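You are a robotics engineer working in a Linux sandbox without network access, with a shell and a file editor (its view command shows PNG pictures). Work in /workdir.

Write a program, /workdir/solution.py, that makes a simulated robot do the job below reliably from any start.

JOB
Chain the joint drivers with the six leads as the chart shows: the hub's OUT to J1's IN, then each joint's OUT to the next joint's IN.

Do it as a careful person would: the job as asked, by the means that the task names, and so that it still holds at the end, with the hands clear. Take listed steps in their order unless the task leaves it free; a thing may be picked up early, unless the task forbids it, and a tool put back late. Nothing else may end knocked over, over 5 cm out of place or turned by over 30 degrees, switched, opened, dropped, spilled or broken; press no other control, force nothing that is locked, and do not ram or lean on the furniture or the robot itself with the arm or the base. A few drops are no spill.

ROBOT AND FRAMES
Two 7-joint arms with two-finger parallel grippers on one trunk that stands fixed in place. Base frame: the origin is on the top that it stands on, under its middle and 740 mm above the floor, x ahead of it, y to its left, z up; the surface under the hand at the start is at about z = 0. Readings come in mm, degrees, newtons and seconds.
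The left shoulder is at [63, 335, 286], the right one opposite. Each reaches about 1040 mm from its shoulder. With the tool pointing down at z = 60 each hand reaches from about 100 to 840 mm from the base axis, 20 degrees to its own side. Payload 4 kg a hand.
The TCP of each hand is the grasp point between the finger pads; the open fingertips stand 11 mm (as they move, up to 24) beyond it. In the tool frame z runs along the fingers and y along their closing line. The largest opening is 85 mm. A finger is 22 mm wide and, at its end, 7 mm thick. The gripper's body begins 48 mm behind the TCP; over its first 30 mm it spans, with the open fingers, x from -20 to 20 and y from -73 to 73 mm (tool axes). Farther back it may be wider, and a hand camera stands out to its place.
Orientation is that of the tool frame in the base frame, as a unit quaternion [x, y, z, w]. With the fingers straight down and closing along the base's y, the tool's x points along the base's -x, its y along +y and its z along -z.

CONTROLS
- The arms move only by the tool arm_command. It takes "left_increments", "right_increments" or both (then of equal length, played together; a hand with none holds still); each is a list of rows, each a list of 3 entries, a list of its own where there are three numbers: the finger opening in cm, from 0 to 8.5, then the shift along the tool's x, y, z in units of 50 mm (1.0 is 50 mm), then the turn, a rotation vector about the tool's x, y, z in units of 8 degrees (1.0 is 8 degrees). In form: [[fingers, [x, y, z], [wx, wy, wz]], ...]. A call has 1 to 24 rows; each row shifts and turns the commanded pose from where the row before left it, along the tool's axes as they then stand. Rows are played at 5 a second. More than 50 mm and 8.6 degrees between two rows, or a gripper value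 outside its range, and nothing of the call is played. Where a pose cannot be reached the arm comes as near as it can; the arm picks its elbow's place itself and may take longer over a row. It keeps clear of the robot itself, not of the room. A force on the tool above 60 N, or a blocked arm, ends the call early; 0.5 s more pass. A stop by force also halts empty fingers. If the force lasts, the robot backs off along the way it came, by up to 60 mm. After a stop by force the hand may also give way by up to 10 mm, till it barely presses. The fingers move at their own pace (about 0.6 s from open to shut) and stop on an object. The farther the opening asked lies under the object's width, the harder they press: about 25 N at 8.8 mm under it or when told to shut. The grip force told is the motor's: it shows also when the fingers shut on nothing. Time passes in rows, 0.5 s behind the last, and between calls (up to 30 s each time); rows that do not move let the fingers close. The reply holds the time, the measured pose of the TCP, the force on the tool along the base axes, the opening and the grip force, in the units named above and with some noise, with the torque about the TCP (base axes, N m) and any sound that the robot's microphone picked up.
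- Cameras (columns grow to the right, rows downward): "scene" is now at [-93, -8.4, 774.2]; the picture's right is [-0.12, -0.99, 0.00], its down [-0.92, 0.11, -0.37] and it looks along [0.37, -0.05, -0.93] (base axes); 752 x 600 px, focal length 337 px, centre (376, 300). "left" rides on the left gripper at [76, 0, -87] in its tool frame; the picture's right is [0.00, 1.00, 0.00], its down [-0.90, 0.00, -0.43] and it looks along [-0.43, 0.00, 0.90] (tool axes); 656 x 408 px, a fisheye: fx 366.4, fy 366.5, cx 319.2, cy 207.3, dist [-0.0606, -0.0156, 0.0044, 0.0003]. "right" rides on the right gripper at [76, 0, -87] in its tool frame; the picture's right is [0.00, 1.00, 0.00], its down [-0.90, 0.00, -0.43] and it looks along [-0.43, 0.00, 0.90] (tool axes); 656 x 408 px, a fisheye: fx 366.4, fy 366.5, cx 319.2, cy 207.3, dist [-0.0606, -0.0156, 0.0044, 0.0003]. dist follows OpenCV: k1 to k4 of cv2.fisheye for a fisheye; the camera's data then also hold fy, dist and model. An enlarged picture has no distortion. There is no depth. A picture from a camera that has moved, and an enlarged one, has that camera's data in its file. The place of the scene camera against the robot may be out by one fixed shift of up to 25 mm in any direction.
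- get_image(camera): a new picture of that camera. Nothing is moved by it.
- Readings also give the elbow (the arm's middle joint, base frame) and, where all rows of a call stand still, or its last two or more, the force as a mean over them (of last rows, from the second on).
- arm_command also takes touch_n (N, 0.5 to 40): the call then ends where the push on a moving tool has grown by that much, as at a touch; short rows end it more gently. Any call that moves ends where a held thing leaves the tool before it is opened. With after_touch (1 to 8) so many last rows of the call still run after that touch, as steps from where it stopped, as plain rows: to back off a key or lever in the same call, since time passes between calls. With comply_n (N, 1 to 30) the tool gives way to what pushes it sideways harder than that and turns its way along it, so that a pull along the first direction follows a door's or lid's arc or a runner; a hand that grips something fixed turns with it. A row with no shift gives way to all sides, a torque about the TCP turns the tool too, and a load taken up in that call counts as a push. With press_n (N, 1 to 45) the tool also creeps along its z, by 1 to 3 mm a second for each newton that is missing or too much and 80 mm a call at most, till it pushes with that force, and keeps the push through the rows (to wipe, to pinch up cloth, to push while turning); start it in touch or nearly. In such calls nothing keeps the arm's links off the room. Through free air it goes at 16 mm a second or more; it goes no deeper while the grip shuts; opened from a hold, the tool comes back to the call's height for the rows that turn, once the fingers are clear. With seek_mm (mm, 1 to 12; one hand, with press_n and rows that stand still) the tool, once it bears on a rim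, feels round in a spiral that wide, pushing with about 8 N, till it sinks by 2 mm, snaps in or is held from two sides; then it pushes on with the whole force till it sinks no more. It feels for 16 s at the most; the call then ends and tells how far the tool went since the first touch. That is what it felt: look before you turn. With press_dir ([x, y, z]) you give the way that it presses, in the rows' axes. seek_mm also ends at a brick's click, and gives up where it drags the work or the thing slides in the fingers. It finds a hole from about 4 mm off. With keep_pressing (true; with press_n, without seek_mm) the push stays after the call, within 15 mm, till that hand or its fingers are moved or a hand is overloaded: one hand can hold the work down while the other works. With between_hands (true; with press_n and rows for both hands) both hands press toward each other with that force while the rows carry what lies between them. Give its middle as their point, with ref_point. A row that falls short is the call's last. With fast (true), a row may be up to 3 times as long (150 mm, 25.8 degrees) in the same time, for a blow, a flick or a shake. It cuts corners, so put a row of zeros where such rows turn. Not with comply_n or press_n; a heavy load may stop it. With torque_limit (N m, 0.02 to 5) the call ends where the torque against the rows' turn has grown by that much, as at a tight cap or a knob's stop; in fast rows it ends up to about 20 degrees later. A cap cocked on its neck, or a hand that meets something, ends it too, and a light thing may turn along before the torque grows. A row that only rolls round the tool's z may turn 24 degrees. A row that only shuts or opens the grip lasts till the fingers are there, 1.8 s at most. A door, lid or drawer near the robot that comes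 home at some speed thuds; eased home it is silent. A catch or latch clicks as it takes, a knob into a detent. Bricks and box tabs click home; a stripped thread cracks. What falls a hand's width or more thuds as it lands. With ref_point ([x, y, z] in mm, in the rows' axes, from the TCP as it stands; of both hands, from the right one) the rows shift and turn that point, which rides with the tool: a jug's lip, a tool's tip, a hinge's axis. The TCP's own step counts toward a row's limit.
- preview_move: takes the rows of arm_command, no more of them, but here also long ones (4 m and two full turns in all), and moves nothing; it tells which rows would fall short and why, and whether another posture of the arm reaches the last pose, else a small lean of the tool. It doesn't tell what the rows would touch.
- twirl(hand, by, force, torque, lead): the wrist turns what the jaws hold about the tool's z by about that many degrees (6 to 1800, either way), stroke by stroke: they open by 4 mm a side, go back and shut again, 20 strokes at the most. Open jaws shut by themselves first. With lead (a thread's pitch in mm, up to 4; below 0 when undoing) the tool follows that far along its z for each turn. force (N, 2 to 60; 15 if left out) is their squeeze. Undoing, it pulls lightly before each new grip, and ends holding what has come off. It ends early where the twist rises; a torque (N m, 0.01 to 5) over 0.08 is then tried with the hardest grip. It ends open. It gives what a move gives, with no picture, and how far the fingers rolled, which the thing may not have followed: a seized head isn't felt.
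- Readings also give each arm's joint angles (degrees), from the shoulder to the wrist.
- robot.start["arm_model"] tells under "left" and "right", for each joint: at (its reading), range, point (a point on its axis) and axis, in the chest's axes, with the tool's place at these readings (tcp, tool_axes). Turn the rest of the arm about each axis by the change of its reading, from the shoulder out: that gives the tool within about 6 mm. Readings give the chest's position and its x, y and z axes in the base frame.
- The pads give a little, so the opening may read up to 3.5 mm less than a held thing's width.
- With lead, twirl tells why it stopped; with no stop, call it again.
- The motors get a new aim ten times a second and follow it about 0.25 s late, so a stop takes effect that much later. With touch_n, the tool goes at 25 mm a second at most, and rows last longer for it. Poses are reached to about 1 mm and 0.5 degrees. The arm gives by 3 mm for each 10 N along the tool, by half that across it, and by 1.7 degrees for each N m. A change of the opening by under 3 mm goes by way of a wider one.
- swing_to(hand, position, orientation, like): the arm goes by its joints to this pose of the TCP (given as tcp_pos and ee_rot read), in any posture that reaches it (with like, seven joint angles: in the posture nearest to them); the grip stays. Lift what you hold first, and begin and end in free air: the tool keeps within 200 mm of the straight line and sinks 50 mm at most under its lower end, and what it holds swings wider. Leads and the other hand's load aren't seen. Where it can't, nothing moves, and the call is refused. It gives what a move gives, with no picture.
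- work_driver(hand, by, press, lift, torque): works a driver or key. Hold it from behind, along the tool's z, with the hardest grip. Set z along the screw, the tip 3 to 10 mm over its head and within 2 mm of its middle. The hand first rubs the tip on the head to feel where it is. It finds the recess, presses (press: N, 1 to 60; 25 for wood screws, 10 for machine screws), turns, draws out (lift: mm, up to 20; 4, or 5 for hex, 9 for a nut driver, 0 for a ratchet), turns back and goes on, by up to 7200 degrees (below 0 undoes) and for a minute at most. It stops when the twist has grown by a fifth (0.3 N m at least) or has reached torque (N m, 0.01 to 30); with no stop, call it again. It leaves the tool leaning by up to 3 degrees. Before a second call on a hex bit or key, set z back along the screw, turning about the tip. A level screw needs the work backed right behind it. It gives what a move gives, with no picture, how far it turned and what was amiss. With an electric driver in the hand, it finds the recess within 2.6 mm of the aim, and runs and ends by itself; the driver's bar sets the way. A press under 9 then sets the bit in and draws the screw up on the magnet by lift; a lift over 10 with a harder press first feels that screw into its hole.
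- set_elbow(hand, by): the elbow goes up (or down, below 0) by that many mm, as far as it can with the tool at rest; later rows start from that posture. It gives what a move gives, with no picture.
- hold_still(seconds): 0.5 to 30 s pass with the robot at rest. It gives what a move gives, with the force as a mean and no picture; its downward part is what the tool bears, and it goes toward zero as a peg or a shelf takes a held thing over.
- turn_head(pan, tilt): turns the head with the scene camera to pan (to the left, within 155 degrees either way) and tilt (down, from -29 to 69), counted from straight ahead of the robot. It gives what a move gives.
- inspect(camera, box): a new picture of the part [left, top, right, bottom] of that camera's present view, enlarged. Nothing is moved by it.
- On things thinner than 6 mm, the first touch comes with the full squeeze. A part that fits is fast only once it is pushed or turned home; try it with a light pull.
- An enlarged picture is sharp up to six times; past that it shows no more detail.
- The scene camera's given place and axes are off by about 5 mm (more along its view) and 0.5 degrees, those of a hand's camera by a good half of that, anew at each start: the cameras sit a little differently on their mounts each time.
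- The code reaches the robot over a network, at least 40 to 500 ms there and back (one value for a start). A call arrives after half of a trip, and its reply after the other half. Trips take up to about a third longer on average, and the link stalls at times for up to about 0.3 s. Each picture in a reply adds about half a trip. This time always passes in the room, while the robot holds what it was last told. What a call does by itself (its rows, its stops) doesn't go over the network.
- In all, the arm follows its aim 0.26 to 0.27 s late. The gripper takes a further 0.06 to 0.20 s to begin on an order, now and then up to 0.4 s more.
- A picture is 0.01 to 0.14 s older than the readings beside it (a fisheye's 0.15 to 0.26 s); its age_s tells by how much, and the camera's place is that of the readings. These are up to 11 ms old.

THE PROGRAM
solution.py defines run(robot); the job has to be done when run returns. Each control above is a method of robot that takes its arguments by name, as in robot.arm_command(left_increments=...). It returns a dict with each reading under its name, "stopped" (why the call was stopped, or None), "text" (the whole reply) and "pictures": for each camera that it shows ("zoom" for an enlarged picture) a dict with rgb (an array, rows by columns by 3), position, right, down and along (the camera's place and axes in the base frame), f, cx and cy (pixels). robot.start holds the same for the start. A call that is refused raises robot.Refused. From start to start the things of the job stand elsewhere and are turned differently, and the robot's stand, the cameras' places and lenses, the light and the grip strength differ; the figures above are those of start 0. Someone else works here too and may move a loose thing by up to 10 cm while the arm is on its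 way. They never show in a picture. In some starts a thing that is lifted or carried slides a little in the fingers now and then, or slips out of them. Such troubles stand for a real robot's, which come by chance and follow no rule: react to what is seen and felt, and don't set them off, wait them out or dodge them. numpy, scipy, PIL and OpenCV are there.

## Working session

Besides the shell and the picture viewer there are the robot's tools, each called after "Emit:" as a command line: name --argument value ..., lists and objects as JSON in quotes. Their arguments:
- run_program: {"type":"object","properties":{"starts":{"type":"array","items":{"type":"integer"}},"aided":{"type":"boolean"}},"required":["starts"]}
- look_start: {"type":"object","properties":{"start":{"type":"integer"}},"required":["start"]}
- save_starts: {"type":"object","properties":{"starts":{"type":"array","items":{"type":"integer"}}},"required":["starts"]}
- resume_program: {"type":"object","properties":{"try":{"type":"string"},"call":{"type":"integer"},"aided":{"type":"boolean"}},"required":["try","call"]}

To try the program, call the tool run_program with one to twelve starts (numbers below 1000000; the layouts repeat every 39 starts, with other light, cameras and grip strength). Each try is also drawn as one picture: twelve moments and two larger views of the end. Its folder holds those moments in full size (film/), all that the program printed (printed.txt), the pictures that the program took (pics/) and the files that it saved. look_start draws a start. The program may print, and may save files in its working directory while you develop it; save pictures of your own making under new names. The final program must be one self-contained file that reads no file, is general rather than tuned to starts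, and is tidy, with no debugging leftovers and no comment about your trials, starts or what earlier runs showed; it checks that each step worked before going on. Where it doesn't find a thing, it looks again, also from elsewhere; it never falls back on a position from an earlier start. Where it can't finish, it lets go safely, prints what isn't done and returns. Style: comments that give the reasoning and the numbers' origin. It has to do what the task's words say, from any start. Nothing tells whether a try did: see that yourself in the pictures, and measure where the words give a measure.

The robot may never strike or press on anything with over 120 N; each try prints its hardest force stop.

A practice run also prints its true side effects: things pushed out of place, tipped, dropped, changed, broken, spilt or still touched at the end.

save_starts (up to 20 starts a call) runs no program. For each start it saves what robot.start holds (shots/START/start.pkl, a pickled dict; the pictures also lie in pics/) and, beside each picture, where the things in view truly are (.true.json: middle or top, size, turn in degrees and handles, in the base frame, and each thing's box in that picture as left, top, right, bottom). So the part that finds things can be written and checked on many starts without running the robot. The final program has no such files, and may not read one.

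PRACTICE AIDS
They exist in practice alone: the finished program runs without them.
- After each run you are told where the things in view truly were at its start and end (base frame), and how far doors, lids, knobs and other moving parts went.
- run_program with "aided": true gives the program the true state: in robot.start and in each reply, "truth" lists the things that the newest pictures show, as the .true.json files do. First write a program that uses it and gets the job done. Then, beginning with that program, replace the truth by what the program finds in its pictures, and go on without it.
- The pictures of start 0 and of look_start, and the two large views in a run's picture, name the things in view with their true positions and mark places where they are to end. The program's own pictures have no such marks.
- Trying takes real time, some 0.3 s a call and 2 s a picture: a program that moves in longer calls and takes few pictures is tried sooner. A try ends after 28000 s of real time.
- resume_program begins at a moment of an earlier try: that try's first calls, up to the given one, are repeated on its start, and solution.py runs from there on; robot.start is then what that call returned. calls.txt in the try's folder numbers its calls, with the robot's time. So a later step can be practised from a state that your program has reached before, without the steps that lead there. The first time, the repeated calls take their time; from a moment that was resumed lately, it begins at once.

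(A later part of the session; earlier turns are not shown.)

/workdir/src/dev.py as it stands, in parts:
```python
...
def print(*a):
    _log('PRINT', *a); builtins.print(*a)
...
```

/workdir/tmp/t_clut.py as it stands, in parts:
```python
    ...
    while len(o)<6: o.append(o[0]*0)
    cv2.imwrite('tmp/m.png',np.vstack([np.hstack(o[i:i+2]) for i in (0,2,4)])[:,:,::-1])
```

Emit:
run_program --starts '[0,1,25,36,9,21,31,18]'

```text
start 0: the program ran to its end; ended at 852 s after 478 calls; force stops 0; side effects: none; picture: runs/014_start0/film.png
truly, at the start (base frame, mm): red lead middle [40.0, 149.0, 6.0]; red plug middle [115.0, 219.0, 7.0], turned -66.0 degrees; red plug middle [147.0, 184.0, 7.0], turned -61.0 degrees; white lead middle [47.0, 111.0, 3.0]; white plug middle [157.0, 106.0, 7.0], turned -106.0 degrees; white plug middle [138.0, 59.0, 7.0], turned -99.0 degrees; blue lead middle [95.0, -31.0, 3.0]; blue plug middle [199.0, -1.0, 7.0], turned -88.0 degrees; blue plug middle [201.0, -53.0, 7.0], turned -88.0 degrees; yellow lead middle [74.0, -109.0, 3.0]; yellow plug middle [181.0, -95.0, 7.0], turned -97.0 degrees; yellow plug middle [175.0, -147.0, 7.0], turned -97.0 degrees; green lead middle [122.0, -219.0, 3.0]; green plug middle [228.0, -199.0, 7.0], turned -94.0 degrees; green plug middle [225.0, -251.0, 7.0], turned -94.0 degrees; purple lead middle [123.0, -362.0, 3.0]
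truly, at the end (base frame, mm): red lead middle [158.0, 120.0, 22.0]; red plug middle [256.0, 198.0, 39.0], turned -89.0 degrees; red plug middle [257.0, 44.0, 40.0], turned -90.0 degrees; white lead middle [157.0, 70.0, 21.0]; white plug middle [257.0, 130.0, 40.0], turned -90.0 degrees; white plug middle [257.0, 8.0, 40.0], turned -90.0 degrees; blue lead middle [169.0, -17.0, 28.0]; blue plug middle [257.0, 94.0, 40.0], turned -90.0 degrees; blue plug middle [257.0, -128.0, 40.0], turned -90.0 degrees; yellow lead middle [157.0, -102.0, 21.0]; yellow plug middle [257.0, -42.0, 40.0], turned -90.0 degrees; yellow plug middle [257.0, -164.0, 40.0], turned -90.0 degrees; green lead middle [167.0, -193.0, 27.0]; green plug middle [256.0, -79.0, 40.0], turned -86.0 degrees; green plug middle [256.0, -299.0, 40.0], turned -94.0 degrees; purple lead middle [171.0, -266.0, 25.0]
~~~~~~^^^^^^^^^^^^^^^^^^^^^^^^^^^^^^^^^^^^^^^^^^^^^^^^^^^^^^^^^^^^^^^^^^^^^^^^^^^^^^^^
                  orientation=Rotation.from_matrix(tool_axes(pose)).as_quat().tolist())
                  ^^^^^^^^^^^^^^^^^^^^^^^^^^^^^^^^^^^^^^^^^^^^^^^^^^^^^^^^^^^^^^^^^^^^^
  File "solution.py", line 812, in call
    self.readings = getattr(self.robot, control)(**arguments)
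                    ~~~~~~~~~~~~~~~~~~~~~~~~~~~~^^^^^^^^^^^^^
  File "solution.py", line 1282, in call
    s.cut = True; raise GaveUp('dev time limit')
                  ^^^^^^^^^^^^^^^^^^^^^^^^^^^^^^
<run_path>.GaveUp: dev time limit

seated 12 pops 0 t 851 insert:12 plug_in:15 slide_out:4 put_down:1 miss 0

start 1: the program ran to its end; ended at 713 s after 548 calls; force stops 0; side effects: none; picture: runs/014_start1/film.png
truly, at the start (base frame, mm): red lead middle [69.0, 183.0, 3.0]; red plug middle [166.0, 230.0, 7.0], turned -78.0 degrees; red plug middle [177.0, 179.0, 7.0], turned -78.0 degrees; white lead middle [21.0, 41.0, 3.0]; white plug middle [106.0, 108.0, 7.0], turned -66.0 degrees; white plug middle [127.0, 60.0, 7.0], turned -66.0 degrees; blue lead middle [105.0, -26.0, 4.0]; blue plug middle [187.0, 38.0, 7.0], turned -71.0 degrees; blue plug middle [217.0, -8.0, 7.0], turned -69.0 degrees; yellow lead middle [89.0, -57.0, 4.0]; yellow plug middle [199.0, -53.0, 7.0], turned -98.0 degrees; yellow plug middle [186.0, -104.0, 7.0], turned -103.0 degrees; green lead middle [-29.0, -141.0, 3.0]; green plug middle [76.0, -113.0, 7.0], turned -89.0 degrees; green plug middle [76.0, -165.0, 7.0], turned -89.0 degrees; purple lead middle [113.0, -314.0, 3.0]
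truly, at the end (base frame, mm): red lead middle [159.0, 122.0, 23.0]; red plug middle [257.0, 198.0, 40.0], turned -90.0 degrees; red plug middle [257.0, 44.0, 40.0], turned -90.0 degrees; white lead middle [157.0, 70.0, 21.0]; white plug middle [257.0, 130.0, 40.0], turned -90.0 degrees; white plug middle [257.0, 8.0, 40.0], turned -91.0 degrees; blue lead middle [209.0, -17.0, 36.0]; blue plug middle [257.0, 94.0, 40.0], turned -90.0 degrees; blue plug middle [254.0, -126.0, 40.0], turned -95.0 degrees; yellow lead middle [160.0, -88.0, 21.0]; yellow plug middle [257.0, -42.0, 40.0], turned -90.0 degrees; yellow plug middle [257.0, -164.0, 40.0], turned -90.0 degrees; green lead middle [169.0, -188.0, 26.0]; green plug middle [257.0, -78.0, 40.0], turned -90.0 degrees; green plug middle [257.0, -300.0, 40.0], turned -90.0 degrees; purple lead middle [157.0, -276.0, 21.0]
The chain is complete.
seated 12 pops 0 t 713 insert:12 plug_in:16 slide_out:7 miss 0

start 25: the program ran to its end; ended at 865 s after 595 calls; force stops 0; side effects: none; picture: runs/014_start25/film.png
truly, at the start (base frame, mm): red lead middle [56.0, 256.0, 3.0]; red plug middle [160.0, 228.0, 7.0], turned -119.0 degrees; red plug middle [135.0, 182.0, 7.0], turned -119.0 degrees; white lead middle [113.0, 121.0, 3.0]; white plug middle [222.0, 125.0, 7.0], turned -102.0 degrees; white plug middle [211.0, 74.0, 7.0], turned -102.0 degrees; blue lead middle [85.0, -28.0, 3.0]; blue plug middle [189.0, 2.0, 7.0], turned -88.0 degrees; blue plug middle [191.0, -50.0, 7.0], turned -88.0 degrees; yellow lead middle [117.0, -107.0, 3.0]; yellow plug middle [222.0, -82.0, 7.0], turned -90.0 degrees; yellow plug middle [222.0, -134.0, 7.0], turned -90.0 degrees; green lead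 middle [113.0, -229.0, 3.0]; green plug middle [212.0, -186.0, 7.0], turned -81.0 degrees; green plug middle [220.0, -238.0, 7.0], turned -81.0 degrees; purple lead middle [78.0, -365.0, 3.0]
truly, at the end (base frame, mm): red lead middle [159.0, 121.0, 22.0]; red plug middle [257.0, 198.0, 40.0], turned -90.0 degrees; red plug middle [257.0, 44.0, 40.0], turned -90.0 degrees; white lead middle [157.0, 72.0, 22.0]; white plug middle [257.0, 130.0, 40.0], turned -90.0 degrees; white plug middle [257.0, 8.0, 40.0], turned -90.0 degrees; blue lead middle [218.0, -63.0, 41.0]; blue plug middle [255.0, 92.0, 40.0], turned -83.0 degrees; blue plug middle [255.0, -129.0, 39.0], turned -85.0 degrees; yellow lead middle [156.0, -101.0, 21.0]; yellow plug middle [257.0, -42.0, 40.0], turned -90.0 degrees; yellow plug middle [256.0, -163.0, 41.0], turned -93.0 degrees; green lead middle [169.0, -188.0, 28.0]; green plug middle [257.0, -78.0, 40.0], turned -90.0 degrees; green plug middle [257.0, -300.0, 40.0], turned -90.0 degrees; purple lead middle [157.0, -275.0, 21.0]
Stopped: dev time limit
The chain is complete.
seated 12 pops 0 t 865 insert:14 plug_in:18 put_down:2 slide_out:5 miss 0

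start 36: the program ran to its end; ended at 877 s after 464 calls; force stops 0; side effects: none; picture: runs/014_start36/film.png
truly, at the start (base frame, mm): red lead middle [66.0, 176.0, 3.0]; red plug middle [170.0, 208.0, 7.0], turned -87.0 degrees; red plug middle [173.0, 156.0, 7.0], turned -87.0 degrees; white lead middle [8.0, -13.0, 4.0]; white plug middle [102.0, 43.0, 7.0], turned -74.0 degrees; white plug middle [116.0, -8.0, 7.0], turned -72.0 degrees; blue lead middle [90.0, -26.0, 3.0]; blue plug middle [184.0, 28.0, 7.0], turned -74.0 degrees; blue plug middle [198.0, -22.0, 7.0], turned -74.0 degrees; yellow lead middle [75.0, -128.0, 3.0]; yellow plug middle [179.0, -97.0, 7.0], turned -87.0 degrees; yellow plug middle [182.0, -149.0, 7.0], turned -88.0 degrees; green lead middle [13.0, -195.0, 3.0]; green plug middle [117.0, -163.0, 7.0], turned -86.0 degrees; green plug middle [120.0, -214.0, 7.0], turned -87.0 degrees; purple lead middle [74.0, -288.0, 3.0]
truly, at the end (base frame, mm): red lead middle [159.0, 121.0, 21.0]; red plug middle [257.0, 198.0, 40.0], turned -90.0 degrees; red plug middle [257.0, 44.0, 40.0], turned -90.0 degrees; white lead middle [157.0, 70.0, 21.0]; white plug middle [257.0, 130.0, 40.0], turned -90.0 degrees; white plug middle [257.0, 8.0, 41.0], turned -90.0 degrees; blue lead middle [169.0, -17.0, 26.0]; blue plug middle [257.0, 94.0, 40.0], turned -90.0 degrees; blue plug middle [257.0, -128.0, 40.0], turned -90.0 degrees; yellow lead middle [157.0, -103.0, 21.0]; yellow plug middle [257.0, -42.0, 40.0], turned -90.0 degrees; yellow plug middle [257.0, -164.0, 40.0], turned -90.0 degrees; green lead middle [169.0, -188.0, 27.0]; green plug middle [257.0, -78.0, 40.0], turned -90.0 degrees; green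 plug middle [257.0, -300.0, 40.0], turned -90.0 degrees; purple lead middle [143.0, -326.0, 11.0]
Stopped: dev time limit
Not plugged: J6 IN
seated 11 pops 0 t 876 insert:14 plug_in:18 put_down:6 slide_out:1 miss 0

start 9: the program ran to its end; ended at 288 s after 245 calls; force stops 0; side effects: none; picture: runs/014_start9/film.png
truly, at the start (base frame, mm): red lead middle [-85.0, 176.0, 3.0]; red plug middle [22.0, 195.0, 7.0], turned -93.0 degrees; red plug middle [19.0, 143.0, 7.0], turned -94.0 degrees; white lead middle [31.0, 133.0, 3.0]; white plug middle [135.0, 165.0, 7.0], turned -87.0 degrees; white plug middle [138.0, 113.0, 7.0], turned -87.0 degrees; blue lead middle [47.0, 28.0, 4.0]; blue plug middle [146.0, 74.0, 7.0], turned -79.0 degrees; blue plug middle [156.0, 23.0, 7.0], turned -82.0 degrees; yellow lead middle [30.0, -38.0, 4.0]; yellow plug middle [135.0, -14.0, 7.0], turned -93.0 degrees; yellow plug middle [135.0, -66.0, 7.0], turned -90.0 degrees; green lead middle [42.0, -149.0, 3.0]; green plug middle [151.0, -145.0, 7.0], turned -102.0 degrees; green plug middle [139.0, -196.0, 7.0], turned -102.0 degrees; purple lead middle [59.0, -317.0, 3.0]
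truly, at the end (base frame, mm): red lead middle [109.0, 172.0, 23.0]; red plug middle [207.0, 248.0, 40.0], turned -90.0 degrees; red plug middle [207.0, 94.0, 40.0], turned -90.0 degrees; white lead middle [90.0, 169.0, 12.0]; white plug middle [207.0, 180.0, 40.0], turned -90.0 degrees; white plug middle [167.0, 94.0, 7.0], turned -116.0 degrees; blue lead middle [48.0, 27.0, 4.0]; blue plug middle [146.0, 74.0, 7.0], turned -78.0 degrees; blue plug middle [156.0, 23.0, 7.0], turned -82.0 degrees; yellow lead middle [30.0, -38.0, 4.0]; yellow plug middle [135.0, -14.0, 7.0], turned -93.0 degrees; yellow plug middle [135.0, -66.0, 7.0], turned -89.0 degrees; green lead middle [42.0, -149.0, 3.0]; green plug middle [151.0, -145.0, 7.0], turned -102.0 degrees; green plug middle [139.0, -196.0, 7.0], turned -102.0 degrees; purple lead middle [59.0, -317.0, 3.0]
Stopped: no hand gets at the white plug
Not plugged: J1 OUT, J2 OUT, J3 IN, J3 OUT, J4 IN, J4 OUT, J5 IN, J5 OUT, J6 IN
seated 3 pops 0 t 288 insert:3 plug_in:8 put_down:2 miss 3

start 21: the program ran to its end; ended at 865 s after 741 calls; force stops 1, the hardest at 60 N; side effects: none; picture: runs/014_start21/film.png
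truly, at the start (base frame, mm): red lead middle [62.0, 138.0, 3.0]; red plug middle [132.0, 221.0, 7.0], turned -54.0 degrees; red plug middle [162.0, 179.0, 7.0], turned -54.0 degrees; white lead middle [-19.0, 47.0, 3.0]; white plug middle [88.0, 65.0, 7.0], turned -95.0 degrees; white plug middle [84.0, 14.0, 7.0], turned -95.0 degrees; blue lead middle [34.0, -111.0, 4.0]; blue plug middle [106.0, -31.0, 7.0], turned -53.0 degrees; blue plug middle [136.0, -73.0, 7.0], turned -58.0 degrees; yellow lead middle [66.0, -163.0, 4.0]; yellow plug middle [173.0, -137.0, 7.0], turned -86.0 degrees; yellow plug middle [168.0, -186.0, 7.0], turned -91.0 degrees; green lead middle [60.0, -249.0, 3.0]; green plug middle [168.0, -233.0, 7.0], turned -93.0 degrees; green plug middle [161.0, -284.0, 7.0], turned -98.0 degrees; purple lead middle [60.0, -397.0, 3.0]
truly, at the end (base frame, mm): red lead middle [112.0, 92.0, 20.0]; red plug middle [206.0, 148.0, 40.0], turned -90.0 degrees; red plug middle [205.0, -4.0, 40.0], turned -95.0 degrees; white lead middle [107.0, 19.0, 21.0]; white plug middle [207.0, 80.0, 40.0], turned -90.0 degrees; white plug middle [207.0, -42.0, 40.0], turned -90.0 degrees; blue lead middle [117.0, -80.0, 24.0]; blue plug middle [204.0, 42.0, 40.0], turned -82.0 degrees; blue plug middle [205.0, -177.0, 40.0], turned -94.0 degrees; yellow lead middle [121.0, -150.0, 24.0]; yellow plug middle [207.0, -92.0, 40.0], turned 90.0 degrees; yellow plug middle [207.0, -214.0, 40.0], turned 90.0 degrees; green lead middle [92.0, -174.0, 15.0]; green plug middle [207.0, -128.0, 40.0], turned -90.0 degrees; green plug middle [165.0, -280.0, 7.0], turned -128.0 degrees; purple lead middle [60.0, -397.0, 3.0]
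Stopped: dev time limit
Not plugged: J5 IN, J5 OUT, J6 IN
seated 9 pops 0 t 864 insert:9 plug_in:21 put_down:5 slide_out:5 miss 2

start 31: the program ran to its end; ended at 733 s after 460 calls; force stops 0; side effects: none; picture: runs/014_start31/film.png
truly, at the start (base frame, mm): red lead middle [92.0, 151.0, 4.0]; red plug middle [184.0, 204.0, 7.0], turned -75.0 degrees; red plug middle [197.0, 174.0, 7.0], turned -64.0 degrees; white lead middle [100.0, 121.0, 5.0]; white plug middle [209.0, 104.0, 7.0], turned -112.0 degrees; white plug middle [186.0, 61.0, 7.0], turned -110.0 degrees; blue lead middle [97.0, -28.0, 3.0]; blue plug middle [198.0, 12.0, 7.0], turned -82.0 degrees; blue plug middle [205.0, -40.0, 7.0], turned -83.0 degrees; yellow lead middle [94.0, -61.0, 6.0]; yellow plug middle [209.0, -98.0, 7.0], turned -116.0 degrees; yellow plug middle [140.0, -157.0, 7.0], turned -134.0 degrees; green lead middle [33.0, -251.0, 6.0]; green plug middle [123.0, -203.0, 8.0], turned 127.0 degrees; green plug middle [132.0, -232.0, 7.0], turned 92.0 degrees; purple lead middle [107.0, -211.0, 3.0]
truly, at the end (base frame, mm): red lead middle [159.0, 121.0, 21.0]; red plug middle [257.0, 198.0, 40.0], turned -90.0 degrees; red plug middle [257.0, 44.0, 40.0], turned -90.0 degrees; white lead middle [157.0, 66.0, 21.0]; white plug middle [257.0, 130.0, 40.0], turned -90.0 degrees; white plug middle [257.0, 8.0, 40.0], turned -90.0 degrees; blue lead middle [169.0, -17.0, 26.0]; blue plug middle [257.0, 94.0, 40.0], turned -90.0 degrees; blue plug middle [257.0, -128.0, 40.0], turned -90.0 degrees; yellow lead middle [70.0, -116.0, 19.0]; yellow plug middle [176.0, -137.0, 8.0], turned 167.0 degrees; yellow plug middle [144.0, -188.0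, 8.0], turned -18.0 degrees; green lead middle [32.0, -254.0, 6.0]; green plug middle [127.0, -214.0, 8.0], turned 120.0 degrees; green plug middle [132.0, -234.0, 7.0], turned 96.0 degrees; purple lead middle [108.0, -212.0, 3.0]
Stopped: the yellow lead won't go in
Not plugged: J3 OUT, J4 IN, J4 OUT, J5 IN, J5 OUT, J6 IN
seated 6 pops 0 t 732 insert:6 plug_in:22 slide_out:3 put_down:2 miss 11

start 18: the program ran to its end; ended at 870 s after 533 calls; force stops 0; side effects: none; picture: runs/014_start18/film.png
truly, at the start (base frame, mm): red lead middle [78.0, 271.0, 3.0]; red plug middle [186.0, 259.0, 7.0], turned -110.0 degrees; red plug middle [168.0, 210.0, 7.0], turned -110.0 degrees; white lead middle [26.0, 127.0, 3.0]; white plug middle [134.0, 122.0, 7.0], turned -107.0 degrees; white plug middle [119.0, 72.0, 7.0], turned -107.0 degrees; blue lead middle [117.0, -20.0, 3.0]; blue plug middle [223.0, 4.0, 7.0], turned -91.0 degrees; blue plug middle [221.0, -48.0, 7.0], turned -94.0 degrees; yellow lead middle [36.0, -80.0, 3.0]; yellow plug middle [138.0, -108.0, 7.0], turned -115.0 degrees; yellow plug middle [129.0, -126.0, 7.0], turned -111.0 degrees; green lead middle [107.0, -144.0, 4.0]; green plug middle [214.0, -146.0, 7.0], turned -105.0 degrees; green plug middle [200.0, -196.0, 7.0], turned -105.0 degrees; purple lead middle [105.0, -225.0, 3.0]
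truly, at the end (base frame, mm): red lead middle [159.0, 122.0, 23.0]; red plug middle [257.0, 198.0, 40.0], turned -90.0 degrees; red plug middle [257.0, 44.0, 40.0], turned -91.0 degrees; white lead middle [157.0, 70.0, 21.0]; white plug middle [257.0, 130.0, 40.0], turned -90.0 degrees; white plug middle [257.0, 8.0, 40.0], turned -90.0 degrees; blue lead middle [175.0, -33.0, 29.0]; blue plug middle [257.0, 94.0, 40.0], turned -89.0 degrees; blue plug middle [257.0, -128.0, 40.0], turned -90.0 degrees; yellow lead middle [157.0, -98.0, 21.0]; yellow plug middle [257.0, -42.0, 40.0], turned -91.0 degrees; yellow plug middle [257.0, -164.0, 40.0], turned -90.0 degrees; green lead middle [162.0, -204.0, 19.0]; green plug middle [180.0, -206.0, 10.0], turned -136.0 degrees; green plug middle [257.0, -300.0, 40.0], turned -90.0 degrees; purple lead middle [105.0, -225.0, 3.0]
Stopped: dev time limit
Not plugged: J4 OUT, J5 OUT, J6 IN
seated 9 pops 0 t 868 insert:9 plug_in:18 put_down:2 slide_out:5 miss 3
```

```bash
cd /workdir; cat > ends.py <<'EOF'
import cv2,numpy as np,sys
run=sys.argv[1]; ims=[]
for s in sys.argv[2:]:
    im=cv2.imread(f'runs/{run}_start{s}/end.png'); h,w=im.shape[:2]
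    im=cv2.resize(im[int(h*.12):int(h*.80),int(w*.03):int(w*.99)],(640,328),interpolation=cv2.INTER_AREA); cv2.putText(im,s,(5,24),0,0.8,(0,160,0),2); ims.append(im)
while len(ims)%2: ims.append(ims[0]*0)
cv2.imwrite('tmp/m.png',np.vstack([np.hstack(ims[i:i+2]) for i in range(0,len(ims),2)]))
EOF
python3 ends.py 014 0 1 25 36 9 21 31 18
cat > sm.py <<'EOF'
import sys,re
# one line per attempt
for run in sys.argv[1].split(','):
    lo=int(sys.argv[2]) if len(sys.argv)>2 else 0; hi=int(sys.argv[3]) if len(sys.argv)>3 else 999
    print('==',run); cur=None; out=[]; t=0; n=0
    for i,l in enumerate(open(f'runs/{run}/dev.log')):
        m=re.match(r'\s+#(\d+) t(\d+)',l)
        if m: n,t=m.groups()
        if l.startswith('> plug_in'): cur=[f'{len(out)} L{i+1} #{n} t{t}']; out.append(cur)
        if cur is None: continue
        if l.startswith('> pick'):
            m=re.search(r'M\((\S+) (\w)\w+ (\w+)\((\S+?)\.\d,(\S+?)\.\d,\d+,h(\S+?)\.\d,s(\S+?)\) \(\'(\w+)\', \'(\w)\w+\'\) G\((\S+), (\S+), (\w)\w+\) (\w)',l); c,a,col,x,y,h,sc,b,p,bk,pi,rv,d=m.groups()
            cur.append(f'{a} {col}({x},{y},h{h},{sc}) {b}{p} c{c} g{bk}/{pi}{"R" if rv=="T" else ""} {"dir" if d=="T" else "stg"}')
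        if l.startswith('< pick False'): cur.append('MISS')
        if l.startswith('< look_closely None'): cur.append('NOTSEEN')
        if l.startswith('< slide_out'): m=re.search(r'\w+\((\S+?)\.\d,(\S+?)\.\d',l[18:]); cur.append(f'slide({m.group(1)},{m.group(2)})')
        if l.startswith('> put_down'): cur.append('put')
        if l.startswith('> push_home'): cur.append('PUSH')
        if l.startswith('< proud None'): cur.append('GONE')
        if l.startswith('< insert'): cur.append('in' if 'True' in l else 'NOT-IN')
        if 'heard: pop' in l: cur.append(f'POP#{n}')
        if 'left the tool' in l: cur.append(f'slip#{n}')
        if 'changed by as' in l: cur.append(f'touch#{n}')
        if 'passed its limit' in l: cur.append(f'FORCE#{n}')
        if 'seek_mm' in l: cur.append('seek')
        if re.search(r't\d+ swing',l): cur.append('~')
    for c in out[lo:hi]: print(' '.join(c))
EOF
python3 sm.py 014_start0,014_start25,014_start36
```

```text
== 014_start0
0 L33 #29 t58 r red(155,188,h29,0.87) J1I c0.5 g17/0 dir in
1 L76 #56 t108 r red(130,231,h66,0.93) HUBO c0.5 g17/0 dir in
2 L113 #77 t148 r whi(165,102,h-16,0.89) J2I c0.5 g17/0 dir in
3 L160 #108 t198 r whi(172,14,h-49,0.86) J1O c0.5 g17/0 dir in
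4 L201 #133 t243 r blu(210,-53,h1,0.98) J3I c0.5 g17/0 dir in
5 L244 #160 t287 r blu(213,0,h34,0.98) J2O c1.5 g17/-10 dir slide(196,-10) in
6 L285 #183 t327 ~ ~ l yel(184,-149,h-6,0.89) J3O c0.5 g17/0 dir in
7 L339 #221 t396 l yel(210,-77,h30,0.88) J4I c0.5 g17/0 dir in
8 L380 #246 t438 l gre(234,-252,h-3,0.95) J5I c0.5 g17/0 dir in
9 L423 #273 t482 l gre(240,-199,h17,0.94) J4O c1.5 g17/-10 dir in
10 L465 #299 t525 ~ ~ ~ ~ ~ ~ r pur(235,-396,h-6,0.90) J5O c11.0 g20/20 stg put touch#342
11 L523 #344 t621 ~ ~ l pur(232,-235,h5,0.94) J6I c0.5 g17/0 dir in
12 L573 #377 t684 l pur(209,-319,h-63,0.85) J5O c33.3 g145/20 stg touch#395 slide(175,-309)
13 L606 #397 t716 l pur(221,-298,h-60,0.83) J5O c14.8 g55/0 stg slide(194,-256)
14 L640 #417 t750 l pur(202,-273,h-81,0.88) J5O c1.1 g20/0 dir slide(183,-244) in ~ ~
== 014_start25
0 L32 #28 t46 r red(144,177,h-29,0.84) J1I c0.5 g17/0 dir in
1 L83 #63 t94 r red(183,234,h51,0.87) HUBO c0.5 g17/0 dir in
2 L126 #90 t131 r whi(220,72,h-11,0.89) J1O c0.5 g17/0 dir in
3 L170 #118 t167 r whi(256,133,h-0,0.79) J2I c0.5 g17/0 dir seek seek NOT-IN put touch#157
4 L226 #159 t253 r whi(256,130,h15,0.75) J2I c1.0 g14/-10 dir slip#176
5 L257 #178 t278 r whi(253,135,h18,0.74) J2I c1.0 g14/-10 dir seek seek NOT-IN put touch#216
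6 L313 #218 t358 r whi(234,135,h16,0.88) J2I c0.5 g17/0 dir in
7 L360 #248 t397 r blu(199,2,h2,0.98) J2O c15.8 g55/10 stg slide(194,-16)
8 L396 #271 t422 r blu(194,-16,h0,0.98) J2O c2.5 g23/10 dir in
9 L447 #305 t464 r blu(204,-54,h-39,0.93) J3I c0.5 g17/0 dir in
10 L492 #334 t502 r yel(232,-81,h0,0.87) J4I c2.0 g14/-20 dir in
11 L538 #364 t540 r yel(233,-136,h-15,0.84) J3O c17.2 g85/10 stg slide(210,-110)
12 L573 #386 t568 r yel(207,-131,h-34,0.88) J3O c17.8 g95/10 stg slide(223,-100)
13 L611 #410 t599 r yel(212,-114,h-40,0.92) J3O c32.5 g17/0 dir slide(204,-95) in touch#439
14 L664 #444 t645 ~ ~ l gre(228,-236,h9,0.95) J5I c0.5 g17/0 dir in
15 L719 #483 t702 l gre(222,-182,h26,0.92) J4O c0.5 g17/0 dir in
16 L756 #504 t732 l pur(195,-366,h11,0.92) J5O c3.5 g17/0R dir in
17 L803 #535 t779 l pur(240,-268,h11,0.93) J6I c20.8 g95/10R stg slide(224,-237)
18 L844 #563 t812 l pur(231,-243,h20,0.92) J6I c0.5 g17/0 dir in ~
== 014_start36
0 L23 #19 t37 r red(182,156,h3,0.89) J1I c0.5 g17/0 dir in
1 L60 #40 t78 r red(183,214,h51,0.87) HUBO c0.5 g17/0 dir in
2 L97 #61 t116 r whi(110,46,h16,0.85) J2I c10.0 g14/20 stg put
3 L129 #80 t149 r whi(150,117,h0,0.85) J2I c0.5 g17/0 dir in
4 L171 #105 t192 r whi(131,-9,h-26,0.80) J1O c10.0 g14/20 stg put
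5 L204 #125 t227 r whi(233,-57,h-37,0.86) J1O c2.7 g14/-10 dir seek seek NOT-IN put
6 L249 #154 t294 r whi(235,-58,h-38,0.85) J1O c1.1 g14/-10 dir seek seek NOT-IN put
7 L294 #183 t352 r whi(236,-51,h-37,0.79) J1O c14.8 g14/-10 dir seek seek NOT-IN put
8 L341 #214 t421 r whi(239,-47,h-33,0.71) J1O c16.3 g3/-20 stg put touch#229
9 L372 #231 t453 r whi(215,-57,h-39,0.85) J1O c1.1 g17/0 dir in
10 L410 #252 t493 r blu(207,-16,h15,0.98) J3I c0.5 g17/0 dir in
11 L447 #273 t529 r blu(196,34,h44,0.92) J2O c14.8 g55/0 stg slide(200,-15)
12 L480 #293 t560 r blu(208,-11,h32,0.98) J2O c0.5 g17/0 dir in
13 L518 #314 t598 ~ ~ l yel(191,-149,h1,0.88) J3O c0.5 g17/0 dir in
14 L564 #344 t656 l yel(207,-76,h29,0.86) J4I c0.5 g17/0 dir in
15 L601 #365 t694 l gre(126,-163,h3,0.93) J4O c0.5 g17/0 dir in
16 L642 #390 t734 l gre(140,-234,h-63,0.91) J5I c0.5 g17/0 dir in
17 L681 #413 t774 l pur(177,-347,h-16,0.82) J5O c5.5 g23/10R dir in
18 L727 #443 t831 l pur(240,-275,h10,0.94) J6I c20.2 g85/10R stg ~
```

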